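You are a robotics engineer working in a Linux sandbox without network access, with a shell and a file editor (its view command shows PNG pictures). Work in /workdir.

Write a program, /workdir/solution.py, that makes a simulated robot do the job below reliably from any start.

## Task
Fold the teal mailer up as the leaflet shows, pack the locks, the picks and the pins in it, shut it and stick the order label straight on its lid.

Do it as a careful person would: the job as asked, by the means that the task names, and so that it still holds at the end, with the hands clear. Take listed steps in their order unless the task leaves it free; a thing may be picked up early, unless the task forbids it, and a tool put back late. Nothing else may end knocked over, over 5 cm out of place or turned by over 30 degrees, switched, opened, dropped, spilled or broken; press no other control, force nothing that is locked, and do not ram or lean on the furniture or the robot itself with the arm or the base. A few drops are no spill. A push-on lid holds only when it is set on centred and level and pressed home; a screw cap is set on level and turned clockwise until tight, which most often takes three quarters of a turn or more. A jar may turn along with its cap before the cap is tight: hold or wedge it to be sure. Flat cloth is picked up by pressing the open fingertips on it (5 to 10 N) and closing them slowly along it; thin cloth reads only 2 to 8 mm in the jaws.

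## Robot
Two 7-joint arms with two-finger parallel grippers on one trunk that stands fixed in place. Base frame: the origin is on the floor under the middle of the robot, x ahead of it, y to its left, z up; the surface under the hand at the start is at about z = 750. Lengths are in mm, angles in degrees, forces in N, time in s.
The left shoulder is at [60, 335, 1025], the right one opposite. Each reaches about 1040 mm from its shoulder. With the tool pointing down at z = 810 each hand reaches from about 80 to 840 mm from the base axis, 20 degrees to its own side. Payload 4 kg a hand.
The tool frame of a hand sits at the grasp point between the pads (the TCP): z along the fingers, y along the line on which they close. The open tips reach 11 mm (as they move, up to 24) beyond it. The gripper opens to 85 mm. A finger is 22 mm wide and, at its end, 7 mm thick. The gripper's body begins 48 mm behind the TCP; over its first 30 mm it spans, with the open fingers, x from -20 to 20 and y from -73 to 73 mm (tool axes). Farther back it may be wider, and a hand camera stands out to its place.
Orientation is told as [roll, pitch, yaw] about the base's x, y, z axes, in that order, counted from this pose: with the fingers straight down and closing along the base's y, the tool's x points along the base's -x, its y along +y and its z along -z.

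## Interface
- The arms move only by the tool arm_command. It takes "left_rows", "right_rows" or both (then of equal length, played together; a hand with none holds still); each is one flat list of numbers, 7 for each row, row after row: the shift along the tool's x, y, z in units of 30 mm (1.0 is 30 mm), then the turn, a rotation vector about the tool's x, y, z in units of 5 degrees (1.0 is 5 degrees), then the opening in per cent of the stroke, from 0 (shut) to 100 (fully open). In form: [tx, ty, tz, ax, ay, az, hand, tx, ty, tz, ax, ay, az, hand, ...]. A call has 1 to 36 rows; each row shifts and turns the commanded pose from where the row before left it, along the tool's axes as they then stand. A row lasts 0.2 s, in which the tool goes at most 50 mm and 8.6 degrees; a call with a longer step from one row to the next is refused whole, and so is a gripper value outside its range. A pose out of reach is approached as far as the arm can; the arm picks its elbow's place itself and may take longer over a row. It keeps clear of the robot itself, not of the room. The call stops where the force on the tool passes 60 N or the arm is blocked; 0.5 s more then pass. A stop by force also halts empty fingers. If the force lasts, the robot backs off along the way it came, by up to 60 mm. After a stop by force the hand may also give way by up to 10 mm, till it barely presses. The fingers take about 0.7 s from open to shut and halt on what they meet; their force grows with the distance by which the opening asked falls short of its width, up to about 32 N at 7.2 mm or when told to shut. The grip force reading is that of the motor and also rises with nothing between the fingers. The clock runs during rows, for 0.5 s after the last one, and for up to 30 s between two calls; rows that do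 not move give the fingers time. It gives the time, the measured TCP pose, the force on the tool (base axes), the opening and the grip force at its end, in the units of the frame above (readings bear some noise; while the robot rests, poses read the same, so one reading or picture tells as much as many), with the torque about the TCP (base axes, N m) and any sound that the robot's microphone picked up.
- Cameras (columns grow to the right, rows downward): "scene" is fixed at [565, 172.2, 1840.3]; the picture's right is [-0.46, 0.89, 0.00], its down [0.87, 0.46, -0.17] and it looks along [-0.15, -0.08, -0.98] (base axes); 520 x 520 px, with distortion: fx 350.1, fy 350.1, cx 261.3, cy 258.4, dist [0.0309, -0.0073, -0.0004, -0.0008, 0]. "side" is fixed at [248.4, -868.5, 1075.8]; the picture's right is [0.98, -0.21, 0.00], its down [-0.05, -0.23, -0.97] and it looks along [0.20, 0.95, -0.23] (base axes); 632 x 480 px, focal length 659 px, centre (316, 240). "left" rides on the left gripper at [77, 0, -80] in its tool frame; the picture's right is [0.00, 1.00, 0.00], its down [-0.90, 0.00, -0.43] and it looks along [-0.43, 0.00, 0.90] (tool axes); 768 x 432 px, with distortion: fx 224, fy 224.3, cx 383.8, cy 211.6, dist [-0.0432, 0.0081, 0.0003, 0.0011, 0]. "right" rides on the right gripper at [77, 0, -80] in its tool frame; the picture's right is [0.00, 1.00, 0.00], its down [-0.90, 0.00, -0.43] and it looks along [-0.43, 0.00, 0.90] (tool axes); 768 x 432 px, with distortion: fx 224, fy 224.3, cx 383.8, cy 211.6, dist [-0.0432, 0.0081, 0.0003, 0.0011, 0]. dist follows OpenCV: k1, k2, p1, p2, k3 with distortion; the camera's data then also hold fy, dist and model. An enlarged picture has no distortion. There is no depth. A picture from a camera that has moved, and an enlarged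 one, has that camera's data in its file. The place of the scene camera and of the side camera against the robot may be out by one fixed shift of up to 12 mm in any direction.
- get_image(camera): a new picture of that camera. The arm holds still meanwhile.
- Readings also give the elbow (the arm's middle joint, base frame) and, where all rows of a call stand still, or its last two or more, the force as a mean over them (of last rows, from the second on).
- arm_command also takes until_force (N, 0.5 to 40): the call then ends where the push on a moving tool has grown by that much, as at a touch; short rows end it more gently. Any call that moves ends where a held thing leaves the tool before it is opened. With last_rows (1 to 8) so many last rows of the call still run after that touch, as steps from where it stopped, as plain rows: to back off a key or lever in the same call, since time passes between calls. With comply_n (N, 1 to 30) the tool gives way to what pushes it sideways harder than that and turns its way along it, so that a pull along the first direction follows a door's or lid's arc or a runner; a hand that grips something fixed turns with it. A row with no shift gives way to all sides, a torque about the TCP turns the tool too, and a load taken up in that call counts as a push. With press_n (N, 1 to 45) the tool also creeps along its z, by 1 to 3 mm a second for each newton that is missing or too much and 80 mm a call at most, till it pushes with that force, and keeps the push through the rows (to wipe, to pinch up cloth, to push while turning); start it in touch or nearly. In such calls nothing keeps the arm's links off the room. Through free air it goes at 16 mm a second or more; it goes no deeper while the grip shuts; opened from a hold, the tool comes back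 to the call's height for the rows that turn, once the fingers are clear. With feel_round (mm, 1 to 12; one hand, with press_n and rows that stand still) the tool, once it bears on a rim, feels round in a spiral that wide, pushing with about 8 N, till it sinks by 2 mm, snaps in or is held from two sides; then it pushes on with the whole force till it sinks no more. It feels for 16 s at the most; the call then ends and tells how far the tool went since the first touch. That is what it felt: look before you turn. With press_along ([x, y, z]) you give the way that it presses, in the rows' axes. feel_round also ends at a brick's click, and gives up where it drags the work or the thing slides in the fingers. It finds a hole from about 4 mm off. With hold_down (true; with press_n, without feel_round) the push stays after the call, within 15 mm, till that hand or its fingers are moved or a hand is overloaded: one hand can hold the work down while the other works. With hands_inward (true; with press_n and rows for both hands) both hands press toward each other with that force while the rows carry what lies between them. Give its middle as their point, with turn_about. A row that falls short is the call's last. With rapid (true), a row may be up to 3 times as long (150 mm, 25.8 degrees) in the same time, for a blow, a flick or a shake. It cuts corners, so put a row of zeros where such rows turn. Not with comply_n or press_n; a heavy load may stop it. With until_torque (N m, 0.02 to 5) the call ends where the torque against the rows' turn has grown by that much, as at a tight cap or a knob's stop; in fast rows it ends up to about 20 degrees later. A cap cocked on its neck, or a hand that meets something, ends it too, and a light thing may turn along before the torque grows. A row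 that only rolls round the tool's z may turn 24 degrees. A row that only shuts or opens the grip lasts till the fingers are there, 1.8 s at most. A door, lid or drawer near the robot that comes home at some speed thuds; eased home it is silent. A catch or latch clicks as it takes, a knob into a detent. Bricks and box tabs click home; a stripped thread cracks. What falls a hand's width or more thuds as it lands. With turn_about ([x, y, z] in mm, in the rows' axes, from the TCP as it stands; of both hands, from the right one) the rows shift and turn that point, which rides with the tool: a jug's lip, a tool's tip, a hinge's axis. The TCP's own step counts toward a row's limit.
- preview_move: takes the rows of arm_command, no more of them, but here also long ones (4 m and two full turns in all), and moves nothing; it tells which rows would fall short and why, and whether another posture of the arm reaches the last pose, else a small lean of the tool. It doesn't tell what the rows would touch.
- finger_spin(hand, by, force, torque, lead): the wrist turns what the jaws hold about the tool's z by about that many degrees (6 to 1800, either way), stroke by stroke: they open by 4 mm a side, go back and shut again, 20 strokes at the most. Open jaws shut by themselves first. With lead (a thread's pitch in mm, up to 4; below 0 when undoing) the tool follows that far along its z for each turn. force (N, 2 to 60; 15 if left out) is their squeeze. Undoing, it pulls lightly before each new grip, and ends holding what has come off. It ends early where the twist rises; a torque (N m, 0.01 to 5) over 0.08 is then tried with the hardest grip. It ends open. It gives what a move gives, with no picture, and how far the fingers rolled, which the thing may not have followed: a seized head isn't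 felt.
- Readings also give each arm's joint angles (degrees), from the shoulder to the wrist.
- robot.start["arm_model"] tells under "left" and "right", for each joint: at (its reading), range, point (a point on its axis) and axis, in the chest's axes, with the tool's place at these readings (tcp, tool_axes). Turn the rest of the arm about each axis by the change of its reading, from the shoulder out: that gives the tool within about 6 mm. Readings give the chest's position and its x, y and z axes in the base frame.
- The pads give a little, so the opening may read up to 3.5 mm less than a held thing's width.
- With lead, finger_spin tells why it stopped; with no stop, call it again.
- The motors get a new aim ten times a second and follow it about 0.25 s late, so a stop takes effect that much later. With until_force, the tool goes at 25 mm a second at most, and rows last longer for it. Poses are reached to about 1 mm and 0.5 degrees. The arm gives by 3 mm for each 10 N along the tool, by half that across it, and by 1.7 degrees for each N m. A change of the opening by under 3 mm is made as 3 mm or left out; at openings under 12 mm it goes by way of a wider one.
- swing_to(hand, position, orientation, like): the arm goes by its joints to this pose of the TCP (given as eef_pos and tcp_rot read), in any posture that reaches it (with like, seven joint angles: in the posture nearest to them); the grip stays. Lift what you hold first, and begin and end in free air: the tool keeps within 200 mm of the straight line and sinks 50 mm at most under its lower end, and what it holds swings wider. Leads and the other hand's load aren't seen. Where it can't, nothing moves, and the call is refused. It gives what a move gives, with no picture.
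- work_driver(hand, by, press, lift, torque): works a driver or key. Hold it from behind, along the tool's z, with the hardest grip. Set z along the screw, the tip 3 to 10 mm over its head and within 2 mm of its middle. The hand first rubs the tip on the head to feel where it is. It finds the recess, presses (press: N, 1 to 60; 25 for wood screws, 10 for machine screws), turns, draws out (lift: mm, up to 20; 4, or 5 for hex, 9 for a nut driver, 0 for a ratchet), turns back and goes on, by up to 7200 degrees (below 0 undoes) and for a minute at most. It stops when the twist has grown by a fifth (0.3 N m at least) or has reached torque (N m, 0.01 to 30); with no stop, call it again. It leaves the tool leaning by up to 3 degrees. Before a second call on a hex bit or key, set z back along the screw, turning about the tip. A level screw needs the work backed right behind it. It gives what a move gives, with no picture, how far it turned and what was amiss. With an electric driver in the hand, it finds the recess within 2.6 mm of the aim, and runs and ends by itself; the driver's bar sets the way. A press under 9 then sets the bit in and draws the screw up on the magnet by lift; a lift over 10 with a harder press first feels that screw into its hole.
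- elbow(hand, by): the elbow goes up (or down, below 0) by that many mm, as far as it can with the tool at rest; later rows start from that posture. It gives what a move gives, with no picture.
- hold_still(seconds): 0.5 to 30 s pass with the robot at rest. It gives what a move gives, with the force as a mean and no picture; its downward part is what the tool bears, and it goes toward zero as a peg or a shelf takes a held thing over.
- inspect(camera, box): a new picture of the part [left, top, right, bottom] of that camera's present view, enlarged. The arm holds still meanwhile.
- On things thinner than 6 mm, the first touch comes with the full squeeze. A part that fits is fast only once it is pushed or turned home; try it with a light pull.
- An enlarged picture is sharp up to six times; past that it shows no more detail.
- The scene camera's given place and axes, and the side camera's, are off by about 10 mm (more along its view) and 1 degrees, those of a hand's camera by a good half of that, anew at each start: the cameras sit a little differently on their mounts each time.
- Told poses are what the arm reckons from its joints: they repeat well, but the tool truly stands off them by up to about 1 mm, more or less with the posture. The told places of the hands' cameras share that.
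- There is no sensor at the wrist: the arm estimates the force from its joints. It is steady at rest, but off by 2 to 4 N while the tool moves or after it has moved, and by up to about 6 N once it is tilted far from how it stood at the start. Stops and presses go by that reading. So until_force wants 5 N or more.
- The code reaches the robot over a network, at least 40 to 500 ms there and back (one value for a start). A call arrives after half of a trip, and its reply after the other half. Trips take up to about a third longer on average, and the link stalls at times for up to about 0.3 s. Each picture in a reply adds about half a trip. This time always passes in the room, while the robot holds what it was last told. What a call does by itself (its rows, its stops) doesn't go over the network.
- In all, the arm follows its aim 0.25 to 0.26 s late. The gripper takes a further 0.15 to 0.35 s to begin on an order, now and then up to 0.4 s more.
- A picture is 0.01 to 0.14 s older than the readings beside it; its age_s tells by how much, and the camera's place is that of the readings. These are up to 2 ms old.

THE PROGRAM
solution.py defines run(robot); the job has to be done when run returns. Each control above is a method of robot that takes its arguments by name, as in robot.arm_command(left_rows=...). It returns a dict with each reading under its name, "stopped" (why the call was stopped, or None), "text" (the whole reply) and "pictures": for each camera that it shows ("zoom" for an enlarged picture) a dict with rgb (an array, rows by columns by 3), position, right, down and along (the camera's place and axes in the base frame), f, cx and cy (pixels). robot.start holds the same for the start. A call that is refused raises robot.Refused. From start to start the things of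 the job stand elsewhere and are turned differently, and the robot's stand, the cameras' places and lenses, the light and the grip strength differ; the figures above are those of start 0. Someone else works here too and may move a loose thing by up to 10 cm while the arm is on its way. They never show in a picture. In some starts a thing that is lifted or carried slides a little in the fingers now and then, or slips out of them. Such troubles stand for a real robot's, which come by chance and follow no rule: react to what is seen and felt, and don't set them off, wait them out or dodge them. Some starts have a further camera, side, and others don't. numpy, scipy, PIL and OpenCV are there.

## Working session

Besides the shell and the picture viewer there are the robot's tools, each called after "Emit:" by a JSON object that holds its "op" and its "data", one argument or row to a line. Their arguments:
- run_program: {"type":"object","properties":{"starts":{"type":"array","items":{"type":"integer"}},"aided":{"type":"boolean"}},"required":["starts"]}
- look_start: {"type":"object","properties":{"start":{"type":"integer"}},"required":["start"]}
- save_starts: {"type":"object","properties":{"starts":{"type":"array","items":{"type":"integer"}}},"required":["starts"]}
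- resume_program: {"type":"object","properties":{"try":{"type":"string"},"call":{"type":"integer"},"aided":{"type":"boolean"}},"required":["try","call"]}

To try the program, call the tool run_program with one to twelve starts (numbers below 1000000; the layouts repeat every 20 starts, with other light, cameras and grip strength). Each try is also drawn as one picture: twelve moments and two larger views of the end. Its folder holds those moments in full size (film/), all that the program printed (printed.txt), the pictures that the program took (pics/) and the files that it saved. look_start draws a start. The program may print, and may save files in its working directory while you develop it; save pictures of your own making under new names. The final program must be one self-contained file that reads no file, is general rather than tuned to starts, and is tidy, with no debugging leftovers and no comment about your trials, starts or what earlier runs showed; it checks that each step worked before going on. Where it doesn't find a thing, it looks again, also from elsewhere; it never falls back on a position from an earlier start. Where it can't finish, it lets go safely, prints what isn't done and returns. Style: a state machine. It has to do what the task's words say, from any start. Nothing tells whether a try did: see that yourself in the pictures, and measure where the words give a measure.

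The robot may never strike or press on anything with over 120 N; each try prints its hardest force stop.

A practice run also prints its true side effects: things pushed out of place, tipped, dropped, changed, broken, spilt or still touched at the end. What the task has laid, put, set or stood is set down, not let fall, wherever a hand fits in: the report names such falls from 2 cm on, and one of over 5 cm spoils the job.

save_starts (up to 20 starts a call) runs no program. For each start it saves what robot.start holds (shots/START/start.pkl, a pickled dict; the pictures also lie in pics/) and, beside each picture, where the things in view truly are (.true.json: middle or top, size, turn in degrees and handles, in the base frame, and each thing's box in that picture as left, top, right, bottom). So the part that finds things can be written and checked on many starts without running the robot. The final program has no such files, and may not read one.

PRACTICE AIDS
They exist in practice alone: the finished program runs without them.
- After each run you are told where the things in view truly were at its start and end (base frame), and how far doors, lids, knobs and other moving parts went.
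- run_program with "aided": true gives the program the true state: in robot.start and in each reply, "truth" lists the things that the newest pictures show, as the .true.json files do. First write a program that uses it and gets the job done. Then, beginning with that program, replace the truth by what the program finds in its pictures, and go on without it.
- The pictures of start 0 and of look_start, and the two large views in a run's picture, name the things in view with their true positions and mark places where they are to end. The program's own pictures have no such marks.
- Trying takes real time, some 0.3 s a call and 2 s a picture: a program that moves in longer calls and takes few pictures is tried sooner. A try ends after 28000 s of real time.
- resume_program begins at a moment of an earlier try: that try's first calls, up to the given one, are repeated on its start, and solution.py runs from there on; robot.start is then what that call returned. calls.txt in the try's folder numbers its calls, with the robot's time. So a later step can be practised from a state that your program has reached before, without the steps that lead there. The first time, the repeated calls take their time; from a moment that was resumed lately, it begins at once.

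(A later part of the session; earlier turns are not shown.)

Emit:
{"op": "run_program", "data": {
  "starts": [2,15,16,9],
  "aided": true
}}

```text
start 2: the program ran to its end; ended at 285 s after 98 calls; force stops 0; side effects: none; picture: runs/061_start2/film.png
truly, at the start (base frame, mm): teal mailer middle [320.0, -35.0, 751.0], turned -117.0 degrees; locks middle [351.0, 356.0, 767.0], turned -7.0 degrees; teal mailer inside top [324.0, -37.0, 753.0], turned -117.0 degrees; picks middle [325.0, 219.0, 767.0], turned -5.0 degrees; pins middle [338.0, 287.0, 767.0], turned -14.0 degrees; order label middle [341.0, -412.0, 825.0], turned -90.0 degrees; label cassette middle [570.0, 270.0, 774.0], turned -90.0 degrees; pencil middle [590.0, 197.0, 753.0], turned -90.0 degrees; pencil middle [590.0, 173.0, 753.0], turned -90.0 degrees; goods board middle [338.0, 287.0, 754.0], turned -10.0 degrees; pencil middle [590.0, 149.0, 753.0], turned -90.0 degrees; teal mailer left inner wall middle [399.0, 123.0, 751.0], turned to -0.0 degrees (shut 90.0, open 0.0); pencil middle [590.0, 125.0, 753.0], turned -90.0 degrees; teal mailer left wall top middle [386.0, 96.0, 751.0], turned to -0.0 degrees (shut 90.0, open 0.0); parcel middle [542.0, 470.0, 785.0], turned -90.0 degrees; teal mailer right lid wing middle [418.0, -192.0, 751.0], turned to 0.0 degrees (shut 90.0, open 0.0)
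truly, at the end (base frame, mm): teal mailer middle [324.0, -84.0, 752.0], turned -92.0 degrees; locks middle [351.0, 356.0, 767.0], turned -7.0 degrees; teal mailer inside top [328.0, -84.0, 753.0], turned -92.0 degrees; picks middle [325.0, 219.0, 767.0], turned -5.0 degrees; pins middle [338.0, 287.0, 767.0], turned -14.0 degrees; order label middle [341.0, -412.0, 825.0], turned -90.0 degrees; teal mailer right inner wall middle [319.0, -260.0, 752.0], turned to -0.0 degrees (shut 90.0, open 0.0); teal mailer right wall top middle [320.0, -230.0, 752.0], turned to 0.1 degrees (shut 90.0, open 0.0); teal mailer left inner wall middle [330.0, 93.0, 752.0], turned to -0.0 degrees (shut 90.0, open 0.0); teal mailer left wall top middle [329.0, 63.0, 752.0], turned to 0.1 degrees (shut 90.0, open 0.0); teal mailer right outer wall middle [321.0, -200.0, 752.0], turned to 0.0 degrees (shut 90.0, open 0.0); teal mailer left outer wall middle [328.0, 32.0, 752.0], turned to 0.0 degrees (shut 90.0, open 0.0); teal mailer left front ear middle [250.0, 26.0, 752.0], turned to 0.0 degrees (shut 90.0, open 0.0); teal mailer right front ear middle [244.0, -189.0, 752.0], turned to 0.0 degrees (shut 90.0, open 0.0); teal mailer right back ear middle [399.0, -193.0, 752.0], turned to 0.0 degrees (shut 90.0, open 0.0); teal mailer left back ear middle [405.0, 21.0, 752.0], turned to 0.0 degrees (shut 90.0, open 0.0)
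truly, parts that move: teal mailer left inner wall turns from 90 (shut) to 0 (open) degrees: -0 at the start, -0 to -0 on the way, -0 at the end; teal mailer left wall top turns from 90 (shut) to 0 (open) degrees: -0 at the start, -0 to 0.1 on the way, 0.1 at the end; teal mailer right lid wing turns from 90 (shut) to 0 (open) degrees: 0 at the start, 0 to 0.2 on the way, 0.2 at the end; teal mailer lid turns from 90 (shut) to 0 (open) degrees: -0 at the start, -0 to -0 on the way, -0 at the end; teal mailer right back ear turns from 90 (shut) to 0 (open) degrees: 0 at the start, 0 to 0 on the way, 0 at the end; teal mailer back wall turns from 90 (shut) to 0 (open) degrees: -0 at the start, -0 to -0 on the way, 0 at the end; teal mailer tuck flap turns from 90 (shut) to 0 (open) degrees: -0 at the start, -0 to -0 on the way, -0 at the end; teal mailer left back ear turns from 90 (shut) to 0 (open) degrees: 0 at the start, 0 to 0 on the way, 0 at the end
Setback in 'fold the front wall': the front flap stands at 26 degrees
Setback in 'fold the front wall': the front flap stands at 26 degrees
Setback in 'fold the front wall': the front flap stands at 26 degrees
Setback in 'fold the front wall': the front flap stands at 27 degrees
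Not done: fold the front wall, crease the lid, fold the back wall, fold the right ears, fold the left ears, raise the left side, raise the right side, roll the right side, roll the left side, make room, pack the locks, pack the picks, pack the pins, crease the tuck, crease the right wing, crease the left wing, shut the lid, fetch the label, lay the label, press the label down

start 15: the program ran to its end; ended at 204 s after 90 calls; force stops 0; side effects: none; picture: runs/061_start15/film.png
truly, at the start (base frame, mm): teal mailer middle [507.0, 7.0, 751.0], turned -74.0 degrees; locks middle [505.0, 486.0, 767.0], turned 42.0 degrees; teal mailer inside top [511.0, 9.0, 753.0], turned -74.0 degrees; picks middle [593.0, 378.0, 767.0], turned 44.0 degrees; pins middle [549.0, 432.0, 767.0], turned 35.0 degrees; order label middle [544.0, -310.0, 825.0], turned -91.0 degrees; teal mailer right wall top middle [549.0, -133.0, 751.0], turned to -0.0 degrees (shut 90.0, open 0.0); teal mailer right outer wall middle [540.0, -104.0, 751.0], turned to -0.0 degrees (shut 90.0, open 0.0); teal mailer right inner wall middle [557.0, -162.0, 751.0], turned to -0.0 degrees (shut 90.0, open 0.0); teal mailer right front ear middle [463.0, -117.0, 751.0], turned to -0.0 degrees (shut 90.0, open 0.0); teal mailer right back ear middle [612.0, -74.0, 751.0], turned to 0.0 degrees (shut 90.0, open 0.0); teal mailer front wall middle [431.0, -15.0, 751.0], turned to 0.0 degrees (shut 90.0, open 0.0); label feeder middle [594.0, -310.0, 787.0], turned -91.0 degrees; teal mailer back wall middle [583.0, 30.0, 751.0], turned to -0.0 degrees (shut 90.0, open 0.0); teal mailer right lid wing middle [685.0, -41.0, 751.0], turned to 0.0 degrees (shut 90.0, open 0.0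); goods board middle [549.0, 432.0, 754.0], turned 39.0 degrees
truly, at the end (base frame, mm): teal mailer middle [494.0, 12.0, 752.0], turned -88.0 degrees; locks middle [505.0, 486.0, 767.0], turned 42.0 degrees; teal mailer inside top [498.0, 12.0, 753.0], turned -88.0 degrees; picks middle [593.0, 378.0, 767.0], turned 44.0 degrees; pins middle [549.0, 432.0, 767.0], turned 35.0 degrees; order label middle [544.0, -310.0, 825.0], turned -91.0 degrees; teal mailer front wall middle [416.0, 10.0, 752.0], turned to 0.1 degrees (shut 90.0, open 0.0); teal mailer left outer wall middle [491.0, 128.0, 752.0], turned to 0.0 degrees (shut 90.0, open 0.0); teal mailer back wall middle [573.0, 14.0, 751.0], turned to 0.0 degrees (shut 90.0, open 0.0); teal mailer right front ear middle [420.0, -98.0, 752.0], turned to 0.0 degrees (shut 90.0, open 0.0); teal mailer left front ear middle [413.0, 117.0, 752.0], turned to 0.0 degrees (shut 90.0, open 0.0); teal mailer left back ear middle [569.0, 122.0, 752.0], turned to 0.0 degrees (shut 90.0, open 0.0); teal mailer left wall top middle [490.0, 159.0, 752.0], turned to 0.1 degrees (shut 90.0, open 0.0); teal mailer left inner wall middle [489.0, 189.0, 752.0], turned to -0.0 degrees (shut 90.0, open 0.0); teal mailer right outer wall middle [498.0, -104.0, 752.0], turned to 0.0 degrees (shut 90.0, open 0.0); teal mailer right back ear middle [575.0, -93.0, 752.0], turned to 0.0 degrees (shut 90.0, open 0.0)
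truly, parts that move: teal mailer right wall top turns from 90 (shut) to 0 (open) degrees: -0 at the start, -0 to -0 on the way, 0 at the end; teal mailer right outer wall turns from 90 (shut) to 0 (open) degrees: -0 at the start, -0 to -0 on the way, 0 at the end; teal mailer right inner wall turns from 90 (shut) to 0 (open) degrees: -0 at the start, -0 to -0 on the way, -0 at the end; teal mailer right front ear turns from 90 (shut) to 0 (open) degrees: -0 at the start, -0 to -0 on the way, 0 at the end; teal mailer right back ear turns from 90 (shut) to 0 (open) degrees: 0 at the start, 0 to 0 on the way, 0 at the end; teal mailer front wall turns from 90 (shut) to 0 (open) degrees: 0 at the start, 0 to 0.1 on the way, 0.1 at the end; teal mailer back wall turns from 90 (shut) to 0 (open) degrees: -0 at the start, -0 to -0 on the way, 0 at the end; teal mailer right lid wing turns from 90 (shut) to 0 (open) degrees: 0 at the start, 0 to 0 on the way, 0 at the end
Setback in 'fold the front wall': the front flap stands at 19 degrees
Setback in 'fold the front wall': the fingers did not meet the card where it was seen
Setback in 'fold the front wall': the fingers did not meet the card where it was seen
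Setback in 'fold the front wall': the fingers did not meet the card where it was seen
Not done: fold the front wall, crease the lid, fold the back wall, fold the right ears, fold the left ears, raise the left side, raise the right side, roll the right side, roll the left side, make room, pack the locks, pack the picks, pack the pins, crease the tuck, crease the right wing, crease the left wing, shut the lid, fetch the label, lay the label, press the label down

start 16: the program ran to its end; ended at 659 s after 259 calls; force stops 0; side effects: none; picture: runs/061_start16/film.png
truly, at the start (base frame, mm): teal mailer middle [431.0, -147.0, 751.0], turned -55.0 degrees; locks middle [390.0, 174.0, 767.0], turned 108.0 degrees; teal mailer inside top [435.0, -145.0, 753.0], turned -55.0 degrees; picks middle [525.0, 212.0, 767.0], turned 110.0 degrees; pins middle [457.0, 193.0, 767.0], turned 101.0 degrees; order label middle [442.0, -449.0, 825.0], turned -90.0 degrees; goods board middle [457.0, 193.0, 754.0], turned 105.0 degrees; label cassette middle [670.0, 220.0, 774.0], turned -90.0 degrees; teal mailer left lid wing middle [503.0, 23.0, 751.0], turned to 0.0 degrees (shut 90.0, open 0.0); pencil middle [690.0, 147.0, 753.0], turned -90.0 degrees; pencil middle [690.0, 123.0, 753.0], turned -90.0 degrees; pencil middle [690.0, 99.0, 753.0], turned -90.0 degrees; pencil middle [690.0, 75.0, 753.0], turned -90.0 degrees; teal mailer left back ear middle [432.0, -15.0, 751.0], turned to 0.0 degrees (shut 90.0, open 0.0); teal mailer tuck flap middle [619.0, -14.0, 751.0], turned to -0.0 degrees (shut 90.0, open 0.0); teal mailer lid middle [559.0, -57.0, 751.0], turned to -0.0 degrees (shut 90.0, open 0.0)
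truly, at the end (base frame, mm): teal mailer middle [427.0, -138.0, 751.0], turned -90.0 degrees; locks middle [390.0, 174.0, 767.0], turned 108.0 degrees; teal mailer inside top [431.0, -138.0, 753.0], turned -90.0 degrees; picks middle [525.0, 212.0, 767.0], turned 110.0 degrees; pins middle [457.0, 193.0, 767.0], turned 101.0 degrees; order label middle [442.0, -449.0, 825.0], turned -90.0 degrees; teal mailer left inner wall middle [427.0, 8.0, 817.0], turned to 5.0 degrees (shut 90.0, open 0.0); teal mailer right wall top middle [427.0, -261.0, 797.0], turned to 35.2 degrees (shut 90.0, open 0.0); teal mailer right inner wall middle [427.0, -236.0, 810.0], turned to 73.3 degrees (shut 90.0, open 0.0); teal mailer left wall top middle [427.0, -5.0, 789.0], turned to 22.2 degrees (shut 90.0, open 0.0); teal mailer left front ear middle [398.0, -51.0, 778.0], turned to 84.9 degrees (shut 90.0, open 0.0); teal mailer left outer wall middle [427.0, -28.0, 769.0], turned to 39.0 degrees (shut 90.0, open 0.0); teal mailer right outer wall middle [427.0, -243.0, 773.0], turned to 50.4 degrees (shut 90.0, open 0.0); teal mailer right front ear middle [398.0, -224.0, 778.0], turned to 86.4 degrees (shut 90.0, open 0.0); teal mailer left back ear middle [468.0, -51.0, 784.0], turned to 86.8 degrees (shut 90.0, open 0.0); teal mailer right back ear middle [468.0, -224.0, 784.0], turned to 85.3 degrees (shut 90.0, open 0.0)
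truly, parts that move: teal mailer left lid wing turns from 90 (shut) to 0 (open) degrees: 0 at the start, -0.2 to 11.3 on the way, 0.2 at the end; teal mailer left back ear turns from 90 (shut) to 0 (open) degrees: 0 at the start, -0.2 to 152.8 on the way, 86.8 at the end; teal mailer tuck flap turns from 90 (shut) to 0 (open) degrees: -0 at the start, -0 to -0 on the way, -0 at the end; teal mailer lid turns from 90 (shut) to 0 (open) degrees: -0 at the start, -73.2 to 96 on the way, -42.1 at the end; teal mailer right front ear turns from 90 (shut) to 0 (open) degrees: -0 at the start, -57.4 to 150.8 on the way, 86.4 at the end; teal mailer right wall top turns from 90 (shut) to 0 (open) degrees: -0 at the start, -0 to 62.5 on the way, 35.2 at the end; teal mailer right outer wall turns from 90 (shut) to 0 (open) degrees: -0 at the start, -0 to 90.6 on the way, 50.4 at the end; teal mailer right inner wall turns from 90 (shut) to 0 (open) degrees: -0 at the start, -0 to 136.2 on the way, 73.3 at the end
Setback in 'fold the front wall': the front flap stands at 30 degrees
Setback in 'roll the right side': the right wall did not lock
Setback in 'roll the right side': the fingers do not hold the wall
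Setback in 'roll the right side': the right wall did not lock
Setback in 'roll the right side': the right wall did not lock
Not done: roll the right side, roll the left side, make room, pack the locks, pack the picks, pack the pins, crease the tuck, crease the right wing, crease the left wing, shut the lid, fetch the label, lay the label, press the label down

start 9: the program ran to its end; ended at 149 s after 72 calls; force stops 0; side effects: none; picture: runs/061_start9/film.png
truly, at the start (base frame, mm): teal mailer middle [397.0, 93.0, 751.0], turned -92.0 degrees; locks middle [367.0, 504.0, 767.0], turned 7.0 degrees; teal mailer inside top [401.0, 93.0, 753.0], turned -92.0 degrees; picks middle [376.0, 364.0, 767.0], turned 9.0 degrees; pins middle [372.0, 434.0, 767.0], turned 0.0 degrees; order label middle [371.0, -253.0, 825.0], turned -90.0 degrees; teal mailer right outer wall middle [394.0, -22.0, 751.0], turned to -0.0 degrees (shut 90.0, open 0.0); teal mailer right wall top middle [393.0, -53.0, 751.0], turned to -0.0 degrees (shut 90.0, open 0.0); teal mailer right front ear middle [317.0, -11.0, 751.0], turned to -0.0 degrees (shut 90.0, open 0.0); teal mailer right inner wall middle [392.0, -83.0, 751.0], turned to -0.0 degrees (shut 90.0, open 0.0); teal mailer right back ear middle [472.0, -16.0, 751.0], turned to 0.0 degrees (shut 90.0, open 0.0); goods board middle [372.0, 434.0, 754.0], turned 4.0 degrees; teal mailer front wall middle [319.0, 96.0, 751.0], turned to 0.0 degrees (shut 90.0, open 0.0); teal mailer back wall middle [476.0, 91.0, 751.0], turned to -0.0 degrees (shut 90.0, open 0.0); teal mailer right lid wing middle [551.0, -8.0, 751.0], turned to 0.0 degrees (shut 90.0, open 0.0); label cassette middle [620.0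, 420.0, 774.0], turned -90.0 degrees
truly, at the end (base frame, mm): teal mailer middle [364.0, 74.0, 752.0], turned -91.0 degrees; locks middle [367.0, 504.0, 767.0], turned 7.0 degrees; teal mailer inside top [368.0, 74.0, 753.0], turned -91.0 degrees; picks middle [376.0, 364.0, 767.0], turned 9.0 degrees; pins middle [372.0, 434.0, 767.0], turned 0.0 degrees; order label middle [371.0, -253.0, 825.0], turned -90.0 degrees; teal mailer front wall middle [286.0, 75.0, 752.0], turned to 0.0 degrees (shut 90.0, open 0.0); teal mailer left outer wall middle [366.0, 190.0, 752.0], turned to 0.0 degrees (shut 90.0, open 0.0); teal mailer back wall middle [443.0, 72.0, 752.0], turned to 0.0 degrees (shut 90.0, open 0.0); teal mailer right front ear middle [285.0, -32.0, 752.0], turned to 0.0 degrees (shut 90.0, open 0.0); teal mailer left front ear middle [289.0, 182.0, 752.0], turned to 0.0 degrees (shut 90.0, open 0.0); teal mailer left back ear middle [444.0, 179.0, 752.0], turned to 0.1 degrees (shut 90.0, open 0.0); teal mailer left wall top middle [367.0, 220.0, 752.0], turned to 0.1 degrees (shut 90.0, open 0.0); teal mailer left inner wall middle [367.0, 250.0, 752.0], turned to -0.0 degrees (shut 90.0, open 0.0); teal mailer right outer wall middle [362.0, -42.0, 752.0], turned to 0.0 degrees (shut 90.0, open 0.0); teal mailer right back ear middle [440.0, -35.0, 752.0], turned to 0.0 degrees (shut 90.0, open 0.0)
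truly, parts that move: teal mailer right outer wall turns from 90 (shut) to 0 (open) degrees: -0 at the start, -0 to -0 on the way, 0 at the end; teal mailer right wall top turns from 90 (shut) to 0 (open) degrees: -0 at the start, -0 to 0.1 on the way, 0.1 at the end; teal mailer right front ear turns from 90 (shut) to 0 (open) degrees: -0 at the start, -0 to -0 on the way, 0 at the end; teal mailer right inner wall turns from 90 (shut) to 0 (open) degrees: -0 at the start, -0 to -0 on the way, -0 at the end; teal mailer right back ear turns from 90 (shut) to 0 (open) degrees: 0 at the start, 0 to 0 on the way, 0 at the end; teal mailer front wall turns from 90 (shut) to 0 (open) degrees: 0 at the start, 0 to 0 on the way, 0 at the end; teal mailer back wall turns from 90 (shut) to 0 (open) degrees: -0 at the start, -0 to -0 on the way, 0 at the end; teal mailer right lid wing turns from 90 (shut) to 0 (open) degrees: 0 at the start, 0 to 0 on the way, 0 at the end
Setback in 'fold the front wall': the fingers did not meet the card where it was seen
Setback in 'fold the front wall': the fingers did not meet the card where it was seen
Setback in 'fold the front wall': the fingers did not meet the card where it was seen
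Setback in 'fold the front wall': the fingers did not meet the card where it was seen
Not done: fold the front wall, crease the lid, fold the back wall, fold the right ears, fold the left ears, raise the left side, raise the right side, roll the right side, roll the left side, make room, pack the locks, pack the picks, pack the pins, crease the tuck, crease the right wing, crease the left wing, shut the lid, fetch the label, lay the label, press the label down
```

```bash
cd /workdir; for s in 9 15; do echo "--- $s"; sed -n '/== fold the front/,$p' runs/061_start$s/log.txt | cut -c1-200 | head -42; done
```

```text
--- 9
== fold the front wall #31 t=58 try 0 real=92
#32 fold_front l[29 -4 24] r[21 -124 20] | 
#33 fold_front l[28 -6 9] F(-1 -0 35) | 
#34 feel r[22 -124 -1] | 
#35 feel r[22 -124 -3] | 
#36 feel r[22 -124 -4] | 
#37 feel r[23 -124 -6] | 
SETBACK the fingers did not meet the card where it was seen
#38 free_hands l[-18 -6 62] | 
#39 free_hands r[22 -122 64] | 
#40 observe l[-165 -43 149] r[166 -37 150] | 
  SEEN mailer 0.90 1.0s err(0.6,0.3;-0.1) Linner=-4/-0 Rtop=-4/0
== fold the front wall #42 t=80 try 1 real=126
#43 fold_front l[29 -5 24] r[22 -124 20] | 
#44 fold_front l[28 -6 9] F(-1 1 35) | 
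#45 feel r[23 -124 -2] | 
#46 feel r[22 -125 -4] | 
#47 feel r[22 -124 -5] | 
#48 feel r[23 -124 -6] | 
SETBACK the fingers did not meet the card where it was seen
#49 free_hands l[-19 -7 62] | 
#50 free_hands r[23 -122 63] | 
#51 observe l[-165 -43 149] r[165 -37 150] | 
  SEEN mailer 0.91 1.2s err(-0.0,0.6;-0.1) Linner=-6/-0
== fold the front wall #53 t=105 try 2 real=164
#54 fold_front l[29 -6 24] r[22 -124 20] | 
#55 fold_front l[28 -7 9] F(-2 -3 36) | 
#56 feel r[23 -124 -1] | 
#57 feel r[23 -124 -3] | 
#58 feel r[23 -125 -5] | 
#59 feel r[23 -124 -6] | 
SETBACK the fingers did not meet the card where it was seen
#60 free_hands l[-19 -8 61] | 
#61 free_hands r[23 -124 64] | 
#62 observe l[-165 -43 149] r[166 -37 150] | 
  SEEN mailer 0.90 1.2s err(0.6,-0.4;-0.1) Ltop=-5/0 Linner=-5/-0 Rinner=-5/-0
== fold the front wall #64 t=130 try 3 real=205
#65 fold_front l[29 -5 24] r[23 -124 21] | 
#66 fold_front l[28 -6 9] F(-2 -0 37) | 
#67 feel r[23 -125 -1] | 
#68 feel r[23 -124 -3] | 
#69 feel r[23 -124 -4] | 
--- 15
== fold the front wall #38 t=80 try 0 real=132
#39 fold_front l[29 -5 25] r[23 -125 20] | 
#40 fold_front l[27 -7 9] F(-5 -4 30) | 
#41 feel r[23 -125 -0] F(0 -2 5) | 
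#42 feel l[27 -7 9] F(-6 8 32) r[24 -117 -0] F(-1 -12 5) | 
#43 feel l[27 -7 9] F(-5 9 32) r[24 -117 -0] F(-1 -14 4) | 
#44 lift_edge l[27 -7 9] F(-6 8 32) r[24 -93 38] | 
#45 lift_edge l[27 -7 9] F(-6 -4 32) r[24 -126 3] | 
#46 fold_front l[-0 32 20] | 
#47 fold_front l[-1 32 9] F(-1 2 24) | 
#48 fold_front r[26 -25 15] | 
#50 fold_front r[23 -111 90] | 
#51 slide l[-2 -19 9] F(-3 3 8) | box(3,-40,1;2)
#52 fold_front l[-101 32 150] | 
#53 observe l[-167 -38 150] r[166 -41 150] | 
  SEEN mailer 0.85 0.5s err(-0.0,0.8;0.3) front=19/0? Lfront_ear=-17/0 Rfront_ear=-10/0
SETBACK the front flap stands at 19 degrees
#56 free_hands l[-170 -45 150] | 
#57 free_hands r[163 -57 150] | 
#58 observe l[-167 -35 150] r[165 -45 150] | 
  SEEN mailer 0.93 1.1s err(-0.8,0.3;0.2) front=5/0? Ltop=12/0 Linner=-5/-0 Rfront_ear=-21/0
== fold the front wall #60 t=132 try 1 real=234
#61 fold_front l[29 -5 25] r[23 -125 20] | 
#62 fold_front l[27 -8 9] F(-5 -5 34) | 
#63 feel r[24 -126 -2] | 
#64 feel r[24 -124 -4] | 
#65 feel r[24 -125 -6] | 
#66 feel r[24 -124 -7] | 
SETBACK the fingers did not meet the card where it was seen
#67 free_hands l[-20 -6 62] | 
#68 free_hands r[26 -122 62] | 
#69 observe l[-168 -34 150] r[165 -45 150] | 
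  SEEN mailer 0.92 1.1s err(-0.3,0.5;0.2) front=5/0? Ltop=14/0 Linner=-8/-0 Rfront_ear=-23/0
== fold the front wall #71 t=158 try 2 real=273
#72 fold_front l[29 -5 24] r[24 -124 19] | 
#73 fold_front l[26 -8 9] F(-3 -4 33) | 
#74 feel r[24 -125 -3] | 
#75 feel r[24 -125 -4] | 
#76 feel r[25 -125 -7] | 
#77 feel r[24 -124 -9] | 
SETBACK the fingers did not meet the card where it was seen
#78 free_hands l[-21 -7 62] | box(-1,1,2;0)
```

```bash
cd /workdir; for s in 2 16; do echo "--- $s"; sed -n '/== fold the front/,$p' runs/061_start$s/log.txt | cut -c1-200 | head -42; done
```

```text
--- 2
== fold the front wall #38 t=88 try 0 real=147
#39 fold_front l[30 -5 24] r[24 -125 19] | 
#40 fold_front l[27 -7 9] F(-6 -0 35) | 
#41 feel r[23 -125 -1] | 
#42 feel r[23 -125 -1] F(-1 -1 7) | 
#43 feel l[28 -7 9] F(-5 11 34) r[21 -118 -1] F(-1 -11 6) | 
#44 lift_edge l[28 -7 9] F(-6 11 35) r[20 -97 36] | 
#45 lift_edge l[28 -7 9] F(-5 -1 35) r[22 -127 2] | 
#46 fold_front l[-0 31 19] | 
#47 fold_front l[-1 32 9] F(-0 3 29) | 
#48 fold_front r[22 -25 17] | 
#50 fold_front r[22 -112 90] | 
#51 fold_front l[-101 31 150] | 
#52 observe l[-164 -46 150] r[166 -36 150] | 
  SEEN mailer 0.87 0.5s err(0.4,0.8;-0.3) front=26/0? Lfront_ear=-14/0 Rfront_ear=-11/0
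SETBACK the front flap stands at 26 degrees
#55 free_hands l[-163 -45 150] | 
#56 free_hands r[166 -36 150] | 
#57 observe l[-163 -45 150] r[166 -36 150] | 
  SEEN mailer 0.89 1.2s err(0.5,0.5;-0.3) front=27/0? Lfront_ear=-11/0 Rfront_ear=-11/0
== fold the front wall #59 t=143 try 1 real=255
#60 fold_front l[-1 32 19] r[23 -126 4] | 
#61 fold_front l[-1 32 9] F(-0 2 30) | 
#62 fold_front r[23 -24 17] | 
#64 fold_front r[23 -112 89] | 
#65 fold_front l[-101 32 150] | box(0,-1,2;0)
#66 observe l[-164 -45 150] r[166 -36 150] | 
  SEEN mailer 0.91 0.5s err(0.7,0.5;-0.3) front=26/0? Lfront_ear=-11/0 Rfront_ear=-11/0
SETBACK the front flap stands at 26 degrees
#69 free_hands l[-163 -44 150] | 
#70 free_hands r[168 -35 150] | 
#71 observe l[-163 -45 150] r[166 -36 149] | 
  SEEN mailer 0.81 1.2s err(0.8,0.6;-0.3) front=26/0? Lfront_ear=-11/0 Lback_ear=-20/0 Louter=-5/0 Ltop=8/0 Rfront_ear=-11/0 Rback_ear=-20/0
== fold the front wall #73 t=188 try 2 real=330
#74 fold_front l[-1 32 19] r[23 -126 4] | 
#75 fold_front l[-0 32 9] F(-1 3 28) | 
#76 fold_front r[24 -24 17] | 
#78 fold_front r[22 -111 89] | 
#79 fold_front l[-101 32 150] | box(0,-1,2;0)
#80 observe l[-164 -45 150] r[167 -36 150] | 
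  SEEN mailer 0.81 0.7s err(0.8,-0.6;-0.3) front=26/0? Lfront_ear=-11/0 Lback_ear=-16/0 Louter=-5/0 Ltop=7/0 Rfront_ear=-12/0 Rback_ear=-16/0
SETBACK the front flap stands at 26 degrees
--- 16
== fold the front wall #31 t=66 try 0 real=106
#32 fold_front l[29 -5 25] r[23 -125 20] | 
#33 fold_front l[26 -6 9] F(-5 -1 39) | 
#34 feel r[22 -125 -1] | 
#35 feel l[26 -6 9] F(-6 11 38) r[21 -118 -0] F(0 -14 6) | 
#36 lift_edge l[27 -7 9] F(-6 10 39) r[20 -96 38] | 
#37 lift_edge l[27 -6 9] F(-5 -2 37) r[22 -127 3] | 
#38 fold_front l[-1 32 20] | 
#39 fold_front l[0 31 10] F(-0 3 30) | 
#40 fold_front r[23 -24 16] | 
#42 fold_front r[22 -110 90] | 
#43 fold_front l[-100 32 150] | 
#44 observe l[-166 -38 150] r[164 -42 150] | 
  SEEN mailer 0.63 0.5s err(-0.5,-1.2;1.1) front=30/0? Lfront_ear=-7/0 Rfront_ear=-13/0
SETBACK the front flap stands at 30 degrees
#47 free_hands l[-165 -37 150] | 
#48 free_hands r[165 -41 150] | 
#49 observe l[-166 -38 150] r[164 -42 150] | 
  SEEN mailer 0.70 1.2s err(-0.4,-1.6;1.1) front=5/0?
== fold the front wall #51 t=119 try 1 real=203
#52 fold_front l[30 -5 26] r[22 -125 20] | 
#53 fold_front l[27 -7 9] F(-6 -2 36) | 
#54 feel r[21 -125 -0] F(-1 -1 5) | 
#55 feel l[27 -7 9] F(-8 11 38) r[21 -118 -0] F(2 -19 8) | 
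#56 lift_edge l[27 -7 9] F(-8 11 37) r[21 -102 39] F(3 -16 10) | front=46
#57 lift_edge l[27 -7 9] F(-6 -2 37) r[21 -127 3] | front=19
#58 fold_front l[-1 32 20] | 
#59 fold_front l[-0 32 10] F(-1 3 31) | 
#60 fold_front r[21 -29 24] F(0 -13 16) | Lfront_ear=-29 Rfront_ear=-29 front=148
#61 fold_front wait | Lfront_ear=-57 Rfront_ear=-57 front=154
#62 fold_front r[22 -110 91] | Lfront_ear=-31 Rfront_ear=-31 front=91
#63 fold_front l[-100 32 150] | box(-1,-2,2;1)
#64 observe l[-166 -37 150] r[163 -42 150] | 
  SEEN mailer 0.68 0.5s err(-0.5,-0.9;1.0)
== crease the lid #66 t=170 try 0 real=308
#67 hold_floor r[-15 -1 19] | 
#68 hold_floor r[-15 -5 3] F(1 -3 32) | 
#69 crease_lid l[-104 211 16] | 
#70 feel l[-104 210 1] F(1 0 6) | 
#71 feel l[-100 203 0] F(-3 8 5) r[-15 -5 3] F(2 -10 32) | 
#72 feel l[-100 203 0] F(-3 10 4) r[-15 -5 3] F(3 -10 32) | 
#73 lift_edge l[-101 179 61] F(-3 11 5) r[-15 -5 3] F(2 -10 32) | Lwing=11 lid=41
```

```bash
cd /workdir; sed -n '/== crease the lid/,$p' runs/061_start16/log.txt | cut -c1-190 | head -150
```

```text
== crease the lid #66 t=170 try 0 real=308
#67 hold_floor r[-15 -1 19] | 
#68 hold_floor r[-15 -5 3] F(1 -3 32) | 
#69 crease_lid l[-104 211 16] | 
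#70 feel l[-104 210 1] F(1 0 6) | 
#71 feel l[-100 203 0] F(-3 8 5) r[-15 -5 3] F(2 -10 32) | 
#72 feel l[-100 203 0] F(-3 10 4) r[-15 -5 3] F(3 -10 32) | 
#73 lift_edge l[-101 179 61] F(-3 11 5) r[-15 -5 3] F(2 -10 32) | Lwing=11 lid=41
#74 lift_edge l[-103 210 4] r[-15 -5 3] F(-0 -2 30) | Lwing=1 lid=14
#75 crease_lid l[-101 98 68] | Lwing=11 back=9 lid=96
#76 crease_lid l[-121 194 130] | Lwing=1 back=0
#77 observe l[-165 -39 150] | lid=45
  SEEN mailer 0.54 0.3s err(-0.7,-3.6;0.2) lid=52/45
== fold the back wall #78 t=213 try 0 real=398
#79 grip_lid l[-155 140 90] | 
#80 grip_lid l[-78 139 47] | 
#81 grip_lid l[-68 105 59] op3.1 | back=4 lid=85
#82 grip_lid l[-68 105 55] F(3 0 18) op3.1 | back=-0 lid=89
#83 fold_back l[-67 71 105] F(1 6 14) op3.1 | back=92 lid=-27
#84 let_go r[44 -15 134] | 
#85 fold_back l[-67 37 88] F(-0 0 11) op3.1 | back=134 lid=-73
#87 fold_back l[-69 71 92] F(-1 0 9) op2.7 | back=109 box(-3,-2,2;-1) lid=-63
#88 keep_lid l[-69 94 89] F(1 2 11) op3.1 | back=90 lid=-54
#89 observe r[163 -45 150] | 
  SEEN mailer 0.85 0.3s err(-0.8,-1.1;0.9)
== fold the right ears #90 t=243 try 0 real=478
#91 fold_ear r[192 76 97] | 
#92 fold_ear r[120 76 13] | 
#93 fold_ear r[60 29 14] | Rback_ear=149 Rwing=-4 back=85 box(0,0,2;2) lid=-48
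#95 fold_ear r[142 22 60] F(-1 5 -0) | Rback_ear=85 box(-1,-2,2;1) lid=-51
#96 fold_ear r[150 -92 114] | back=88
#97 fold_ear r[113 -93 10] | 
#98 fold_ear r[60 -28 11] F(2 4 6) | Rfront_ear=151 front=83
#100 fold_ear r[126 -24 66] | Rfront_ear=86
#101 observe r[163 -43 149] | 
  SEEN mailer 0.85 0.3s err(-0.5,-0.3;1.0)
== fold the left ears #102 t=281 try 0 real=577
#103 pinch r[63 -56 110] | 
#104 pinch r[44 -53 19] | 
#105 pinch r[44 -53 19] op3.1 | box(-1,-1,2;1) front=90
#106 let_go l[-147 112 87] | back=70
#107 observe l[-165 -38 150] | 
  SEEN mailer 0.75 0.3s err(-0.2,-1.9;0.2) lid=-29/-50?
#109 fold_ear l[-192 81 97] | 
#110 fold_ear l[-122 81 14] | 
#111 fold_ear l[-58 36 20] | Lback_ear=153 back=64 box(1,-2,2;0)
#112 fold_ear wait | back=61
#113 fold_ear l[-143 28 69] | Lback_ear=87
#114 fold_ear l[-151 -93 114] | 
#115 fold_ear l[-114 -93 10] | 
#116 fold_ear l[-61 -25 12] F(-8 4 5) | Lfront_ear=146 box(1,-4,2;1)
#118 fold_ear l[-127 -24 66] | Lfront_ear=84
#119 observe l[-165 -39 150] | 
  SEEN mailer 0.70 0.3s err(0.1,-2.7;0.1) lid=-28/-50?
== raise the left side #120 t=338 try 0 real=774
#121 raise_side l[-221 -26 15] | 
#122 feel l[-220 -26 0] F(-1 1 5) | 
#123 feel l[-214 -26 0] F(-7 1 5) r[43 -54 19] F(3 3 14) op2.7 | box(-1,-3,2;0)
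#124 feel l[-214 -26 0] F(-8 1 5) r[43 -54 19] F(2 3 13) op2.7 | 
#125 lift_edge l[-199 -26 39] F(-8 1 4) r[44 -54 19] F(5 2 14) op2.7 | Linner=19 Ltop=25
#126 lift_edge l[-221 -27 3] r[44 -54 18] F(-3 2 14) op2.7 | Linner=5 Ltop=8
#127 raise_side l[-153 -26 40] | Linner=36 Louter=6 Ltop=54 box(2,-3,1;0)
#128 raise_side l[-205 -26 81] | Linner=15 Louter=1 Ltop=24
#129 raise_side l[-174 -13 80] | 
#130 raise_side l[-175 -13 25] | 
#131 raise_side l[-146 -13 26] op2.7 | Linner=36 Louter=4 Ltop=50
#132 raise_side l[-87 -13 81] op2.7 | Lfront_ear=89 Linner=-6 Louter=88 Ltop=8 box(0,-3,3;0) tilt1
#133 raise_side l[-124 -13 115] | Lfront_ear=85 Linner=5 Louter=41 Ltop=22
#134 observe l[-165 -38 149] | 
  SEEN mailer 0.68 0.3s err(-1.2,-1.8;0.2) lid=-27/-50? Ltop=17/22 Linner=12/5
== raise the right side #135 t=372 try 0 real=902
#136 grip_lid l[-155 154 113] | 
#137 grip_lid l[-77 125 81] | lid=-31
#138 grip_lid l[-67 52 114] op3.1 | back=86 lid=1
#139 grip_lid l[-67 52 110] F(1 0 14) op3.1 | box(-1,-2,1;0)
#140 keep_lid l[-68 87 96] F(-0 -0 15) op3.1 | lid=-41
#141 let_go r[63 -56 110] | 
#142 observe r[163 -42 150] | 
  SEEN mailer 0.85 0.4s err(-0.8,-0.8;0.4) Ltop=17/22 Linner=12/5
#144 raise_side r[220 -25 15] | 
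#145 feel r[220 -25 -0] | 
#146 feel l[-67 89 96] F(-5 2 13) op3.1 r[214 -25 -0] F(6 0 6) | 
#147 feel l[-67 89 96] F(-5 2 13) op3.1 r[214 -25 -0] F(9 0 6) | 
#148 lift_edge l[-67 88 96] F(-4 1 13) op3.1 r[198 -27 38] F(7 -2 4) | Rinner=30 Rtop=16 box(-2,-2,1;0)
#149 lift_edge l[-68 90 96] F(0 2 13) op3.1 r[221 -25 2] | Rinner=10 Rtop=3
#150 raise_side r[153 -25 40] | Rinner=82 Router=5 Rtop=16 lid=-38
#151 raise_side r[204 -25 80] | Rinner=39 Rtop=4
#152 raise_side r[173 -11 80] | Router=1
#153 raise_side r[173 -12 25] | 
#154 raise_side r[148 -12 26] op3.1 | Rinner=76 Rtop=12
#155 raise_side r[88 -13 84] F(1 -3 9) op2.7 | Rback_ear=89 Rfront_ear=89 Rinner=2 Router=89 Rtop=0
#156 raise_side r[123 -11 115] | Rback_ear=85 Rfront_ear=86 Rinner=26 Router=42 Rtop=4
#157 observe r[162 -41 150] | 
  SEEN mailer 0.81 0.5s err(-1.6,-1.2;0.6) Ltop=17/22 Linner=12/5 Rfront_ear=82/86 Rtop=16/4 Rinner=16/26
== roll the right side #158 t=427 try 0 real=1056
#159 roll_side r[194 -11 111] | 
#160 roll_side r[184 -12 60] | 
#161 roll_side r[78 -12 26] F(-5 -1 6) op19.5/19N | Rback_ear=90 Rfront_ear=90 Rinner=136 Router=90 Rtop=22
#162 lock_side r[83 -13 28] op14.8/29N | Rinner=131 Rtop=35
#163 lock_side r[86 -14 13] F(1 3 12) op9.8/8N | Rinner=120 Rtop=60
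#164 lock_side r[83 -13 12] | Rtop=52
#165 lock_side r[84 -13 28] op10.5/17N | Rinner=124 box(-1,-3,9;1) tilt7 lid=-34
#166 lock_side r[85 -16 17] F(2 -0 23) op9.4/14N | Rinner=120 Rtop=60 box(-1,-3,1;1) lid=-43
#167 lock_side r[85 -16 7] F(2 -0 24) op9.4/15N | 
#168 lock_side r[84 -12 6] | Rtop=55 lid=-36
#169 lock_side r[85 -12 29] op9.4/19N | Rinner=122 box(-1,-3,5;1) tilt3 lid=-34
#170 lock_side r[85 -14 21] F(1 -0 29) op9.4/20N | Rinner=119 Rtop=60 box(-1,-3,1;1) lid=-38
#171 lock_side r[85 -14 13] F(1 1 30) op9.4/20N | 
#172 lock_side r[83 -12 12] | Rtop=55 back=83 lid=-35
#173 lock_side r[83 -12 65] | Rback_ear=85 Rfront_ear=86 Rinner=78 Router=52 Rtop=35
#174 lock_side r[83 -13 58] F(-2 -4 26) | Rinner=86
#175 lock_side r[83 -12 89] | Rinner=74
#176 let_go l[-147 111 86] | 
#177 observe l[-164 -39 149] r[163 -40 149] | 
  SEEN mailer 0.51 1.0s err(-11.2,-0.9;0.6) back=90/83? lid=-44/-34? Louter=33/40 Ltop=16/22 Linner=12/5 Rfront_ear=82/86 Router=61/51 Rtop=84/34 Rinner=89/73
SETBACK the right wall did not lock
#180 free_hands l[-172 -36 148] | 
#181 free_hands r[151 -36 148] | 
#182 observe l[-164 -40 150] r[162 -40 150] | 
  SEEN mailer 0.53 1.1s err(-9.7,-1.5;0.5) back=77/83? lid=-27/-34? Lback_ear=80/87 Lwing=-16/0? Louter=33/40 Ltop=16/22 Linner=12/5 Rfront_ear=78/86 Rback_ear=91/85 Rwing=-41/-1? Router=59/
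== roll the right side #184 t=478 try 1 real=1175
#185 pinch r[63 -55 109] | 
#186 pinch r[41 -51 26] F(-3 -5 20) | Rback_ear=94 Rinner=87 Router=55 Rtop=30 back=68
#187 pinch r[41 -48 25] F(-4 3 22) op19.5 | Lfront_ear=88 Rback_ear=101 Rinner=90 Router=58 Rtop=26 box(-6,-2,3;-2) tilt1 front=93
SETBACK the fingers do not hold the wall
#188 free_hands l[-162 -41 149] | 
#189 let_go r[63 -55 110] | Rback_ear=85 Rinner=73 Router=52 Rtop=30 box(5,2,1;-1)
#190 observe l[-163 -39 149] r[162 -40 150] | 
  SEEN mailer 0.60 1.2s err(1.9,-4.4;-0.7) back=73/68? lid=-22/-34? Lfront_ear=82/87 Lback_ear=108/87 Lwing=-30/0? Ltop=14/22 Linner=11/5 Rfront_ear=80/88 Rback_ear=76/85 Router=45/52 Rtop=4
== roll the right side #192 t=502 try 2 real=1214
#193 pinch r[63 -55 109] | 
#194 pinch r[44 -51 19] | 
#195 pinch r[43 -51 19] op2.7 | Lfront_ear=85 box(2,0,2;0) front=90
#196 grip_lid l[-154 130 132] | 
#197 grip_lid l[-77 101 100] | lid=-28
#198 grip_lid l[-66 53 114] op3.1 | lid=-0
#199 grip_lid l[-66 52 113] F(2 0 20) op3.1 | 
#200 keep_lid l[-67 87 99] F(-1 1 14) op3.1 | Rback_ear=88 lid=-44
#201 let_go r[64 -55 110] | back=92
#202 roll_side r[194 -11 111] | 
#203 roll_side r[184 -11 61] | 
#204 roll_side r[83 -12 26] op15.6/2N | Rfront_ear=90 Rinner=120 Router=90 Rtop=46
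#205 lock_side r[85 -12 29] op10.9/14N | Rinner=124 Rtop=52 box(0,-1,3;-1) tilt2
#206 lock_side r[86 -14 14] F(2 4 11) op9.4/6N | Rinner=119 Rtop=60 box(0,-1,1;0)
#207 lock_side r[84 -12 14] op14.8/2N | Rtop=53
#208 lock_side r[85 -12 29] op10.5/15N | Rinner=124 box(1,-1,6;0) tilt4 lid=-39
#209 lock_side r[86 -14 18] F(3 2 22) op9.4/14N | Rinner=120 Rtop=60 box(1,-1,1;0) lid=-44
#210 lock_side r[86 -14 7] F(4 1 21) op9.4/13N | 
#211 lock_side r[84 -12 7] | Rtop=56
#212 lock_side r[86 -14 28] F(6 -3 0) op9.4/21N | Rinner=122 box(1,-6,13;0) tilt12 lid=-30
```

```bash
cd /workdir; grep -n "^def " dev/st.py | head -60; grep -l "click" runs/*/log.txt runs/*/printed.txt 2>/dev/null | head -40
```

```text
1:def R_(b,h): return b.B.T@b.R[h]
2:def front(b,top=152):
20:def need(b,**kw):
24:def lidgrip(wall,back,push=None,g=0,out=0):
27:def back(b):
46:def unlid(b):
48:def relid(b,back=40):
54:def hold(b,s,lean_=12):
58:def release(b,s):
61:def ear(b,s,f,wall,top,a0=0):
75:def side(b,s,holder):
87:def roll(b,s,V=-12,look=False):
96:def pinch(b,s,V=-12):
99:def jaw(s,lean_,op,u,z,V=-12,g=None,push=None):
105:def lock(b,s,V=-12):
116:def unpinch(b,s,V=-12):
119:def pack(b,name,c,yaw,w,u,ln,slide=0):
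131:def onlid(k,u,n,l,R,g=0,push=None,out=0):
134:def SIDE(s,a=55): return tilt(a*s,0,[-s,0,0])
135:def atcp(pose,g): # same TCP as the shut pose
137:def takelid(b,k0=28):
141:def tuck(b,top=145):
150:def wing(b,s,k=0,keep=False):
165:def steady(b):
170:def fork(A,ln,op,push=None):
173:def lidpt(beta,l=75): return np.array([l*cosd(beta)-1.35*sind(beta),l*sind(beta)+1.35*cosd(beta)])
174:def vee(beta,th,d=24):
177:def shut(b,leave):
189:def holdwing(b,s=1):
195:def onwing(s,phi,d,l,gam,k=0,g=0,out=0):
198:def wing2(b,s,k=0):
209:def tuckhold(b,u=5):
220:def presswall(b,s=1,F=18,v=-10):
226:def vee2(beta,th,d=24,l=60):
229:def shut2(b,k=-36):
236:def shut3(b,l=60):
249:def presswall(b,s,F=30,v=-10,a=22):
253:def fork(A,ln,op,push=None):
256:def shut4(b,l=65):
runs/031_start0/log.txt
runs/037_start0/log.txt
runs/059_start0/log.txt
```

```bash
cd /workdir; for r in 057 058 059 060; do echo "-- $r"; grep -E "roll_side|lock_side|== roll" runs/${r}_start0/log.txt | cut -c1-200 | head -24; done
```

```text
-- 057
-- 058
-- 059
== roll the right side #127 t=350 try 0
#128 roll_side r[194 -11 125] | 
#129 roll_side r[187 -10 61] | 
#130 roll_side r[82 -10 25] F(-6 -1 1) op18.4 | Rfront_ear=89 Rinner=76 Router=89 Rtop=88 front=88
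#131 roll_side r[86 -10 27] op9.5 | Rinner=109 Rtop=71
#132 roll_side r[86 -11 15] F(-7 4 22) op9.5 | Rinner=97 Rtop=84 !heard: click
#133 roll_side r[86 -12 4] F(-7 2 21) op9.5 | 
#134 roll_side r[86 -10 79] | Rinner=94 box(1,-1,4;0) tilt2
#135 roll_side r[87 -12 57] F(-1 -5 21) | Rinner=87 Rtop=92 box(1,0,1;0)
#136 roll_side r[86 -10 90] | box(1,0,4;0) tilt2
== roll the left side #140 t=384 try 0
#146 roll_side l[-192 -12 125] | 
#147 roll_side l[-185 -12 61] | 
#148 roll_side l[-81 -12 26] F(4 0 6) op19.3 | Lback_ear=90 Lfront_ear=90 Linner=136 Louter=90 Ltop=22
#149 roll_side l[-84 -12 27] op14.0 | Linner=130 Ltop=38 box(-2,0,2;0)
#150 roll_side l[-86 -15 11] F(2 5 10) op9.2 | Linner=120 Ltop=60
#151 roll_side l[-85 -12 78] | Lback_ear=86 Lfront_ear=85 Linner=74 Louter=51 Ltop=30 box(0,0,2;0)
#152 roll_side l[-85 -13 57] F(-1 -1 24) | Linner=89 Louter=49 Ltop=33
#153 roll_side l[-85 -13 89] | Linner=74 Ltop=30
-- 060
```

```bash
cd /workdir; sed -n 75,118p dev/st.py; for r in 031 037; do echo "-- $r"; grep -B9 -A4 "click" runs/${r}_start0/log.txt | cut -c1-230; done
```

```text
def side(b,s,holder):
    h=HAND(s); o=HAND(-s); RL=tilt(-s,0,[-s,0,0]); V=-25; F=6
    b.send({h:b.path(h,([222*s,V,110],RL),[([222*s,V,20],RL)],[([222*s,V,0],RL,0,[0,0,-3])],lift=110)})
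    def arc(a): return ([s*(147+57.5*cosd(a)+1.4*sind(a)+11),V,55*sind(a)],RL,0,[-s*F,0,pw(a,[(0,-3),(3,1),(20,0),(45,-2)])[0]])
    b.two({h:[([215.5*s,V,0],RL,0,[0,0,-3])]+[arc(a) for a in range(0,43,3)],o:[holder([0,0,-14]),holder([s*F,0,-14])]},step=4,tag='lift')
    b.two({h:[([u*s,V,z],RL) for u,z in ((190,38),(178,39),(166,39),(154,39))],o:[holder([0,0,-14])]},step=10)
    G=tilt(0,0,[0,1,0]); V=-12
    b.send({h:b.path(h,None,[([205*s,-25,42],RL),([205*s,-25,80],RL)])})
    b.send({h:b.path(h,([175*s,V,80],G,75),[([175*s,V,80],G,75),([175*s,V,26],G,75)],[([160*s,V,26],G,45),([149*s,V,26],G,15),([148*s,V,26],G,0),([148*s,V,26],G,0),([148*s,V,26],G,0)])},tag='grip')
    def held(t): return ([s*(88+55.4*cosd(t)+pw(t,[(0,4.6),(90,0)])[0]),V,1.35+55.4*sind(t)+pw(t,[(0,24.6),(90,26)])[0]],G)
    b.go(h,*[held(t) for t in range(10,91,10)],step=10,tag='outer')
    b.go(h,(held(70)[0],G,0),(held(60)[0],G,50),(held(55)[0],G,70),([125*s,V,115],G,70),step=25)
def roll(b,s,V=-12,look=False):
    h=HAND(s)
    def jaw(lean_,op,u,z):
        R=tilt(s*lean_,0,[0,1,0]); across=np.array([-s*cosd(lean_),0,sind(lean_)])
        return (np.array([s*u,V,z])+across*op/2,R,op/0.85)
    b.send({h:b.path(h,jaw(0,45,215,125),[jaw(30,45,215,100),jaw(30,45,205,50)],lift=125)})
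    for seg in ([(30,45,150,48),(30,45,120,47),(30,45,92,46),(20,42,91,40),(10,40,91,34),(0,38,91,28)],[(0,25,92,26),(0,15,91,25)]):
        b.go(h,*[jaw(*k) for k in seg],step=9,tag=str(seg[-1]))
        if look: b.look('side',(s*80,0,50),100,show=False)
def pinch(b,s,V=-12):
    h=HAND(s); R=tilt(0,0,[0,1,0]); u=85.3*s
    b.send({h:b.path(h,([u,V,85],R,45),[([u,V,85],R,45),([u,V,85],R,45),([u,V,28],R,45)],[([u,V,28],R,25),([u,V,28],R,0),([u,V,28],R,0),([u,V,28],R,0),([u,V,28],R,0,[0,0,-8])],lift=80)},tag='pinch')
def jaw(s,lean_,op,u,z,V=-12,g=None,push=None):
    R=tilt(s*lean_,0,[0,1,0]); across=np.array([-s*cosd(lean_),0,sind(lean_)])
    tip=np.array([s*u,V,z])+across*op/2
    if g is None: return (tip,R,op/0.85,push)
    return (tip+R[:,2]*(reach(g)-reach(op/0.85)),R,g,push)

def lock(b,s,V=-12):
    h=HAND(s); R=tilt(0,0,[0,1,0]); u=85.3*s; g=7.5/.85
    b.go(h,jaw(s,0,7.5,91,28),jaw(s,0,7.5,89.1,28),*[([u,V,28],R,g)]*3,tag='shut')
    for i in range(5):
        z=b.tip(h)[2]
        if z<14: break
        b.go(h,([u,V,z],R,g,[0,0,-44]),step=3,tag='drag')
    z=b.tip(h)[2]
    b.go(h,([u,V,z],R,g),([u,V,z],R,20),([u,V,z],R,45),([u,V,z],R,45),([u,V,z],R,45),([u,V,z],R,45),([u,V,80],R,45),([u,V,80],R,0),([u,V,80],R,0),([u,V,80],R,0),([u,V,80],R,0),tag='off')
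    b.go(h,([u,V,64],R,0),([u,V,58,],R,0,[0,0,-20]),step=3)
    b.go(h,([u,V,80],R,0))
def unpinch(b,s,V=-12):
    h=HAND(s); R=tilt(0,0,[0,1,0]); u=85.3*s
    b.go(h,([u,V,28],R,0),*[([u,V,28],R,45)]*4,([u,V,90],R,45),([u+100*s,V-30,170],R,45),tag='unpinch')
-- 031
#82    Lback_ear=90 Rback_ear=90 Rinner=110 Router=90 Rwall_top=71 back=86 box(1,-0,1) 1deg front=89 lid=-37
#83  r[86 -12 26] F(-0 -1 3) op9.5 | 
#84 wait 1  
#85  r[85 -12 25] | Rinner=106 Rlid_wing=-1 Rwall_top=73 box(0,0,2) -0deg
#86 wait 1 Rback_ear=89 Rinner=105 Rwall_top=74 
#87  r[85 -12 25] | Rinner=104 Rwall_top=75
#88 wait 2  
#89  r[85 -12 81] | box(-0,-1,2) -0deg
#90    Rfront_ear=90
   TEXT ['heard: click']
#91  r[85 -13 57] d8 F(1 -1 14) | Rfront_ear=89 Rinner=90 Rwall_top=89 box(-0,-1,1) -0deg lid=-38
#92 wait 1  
#93  r[86 -12 81] | box(-0,-1,3) -0deg tilt 1
#94 wait 1 box(-0,-1,3) -0deg tilt 2 
-- 037
#102 shut l[-86 -12 27] op9.2 | Lback_ear=90 Lfront_ear=90 Linner=113 Louter=90 Lwall_top=67 Rback_ear=90 Rinner=91 Router=90 Rwall_top=89 box(-1,0,3) -0deg tilt 1 front=89
#103 drag l[-86 -13 18] d12 F(0 3 24) op9.2 | Linner=106 Lwall_top=74 Rback_ear=89 box(-1,0,1) -0deg
#104 drag l[-86 -14 8] d11 F(1 2 23) op9.2 | Linner=103 Lwall_top=77
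#105 off l[-86 -12 79] | Lback_ear=89 Lfront_ear=89 Linner=102 box(-1,0,2) -0deg
   TEXT ['heard: click']
#106  l[-85 -12 57] d9 F(0 -0 24) | Lback_ear=90 Lfront_ear=90 Linner=88 Lwall_top=92 box(-1,1,1) -0deg
#107  l[-86 -12 79] | Lback_ear=89 Lfront_ear=89 Linner=87 box(-1,0,2) -0deg
```

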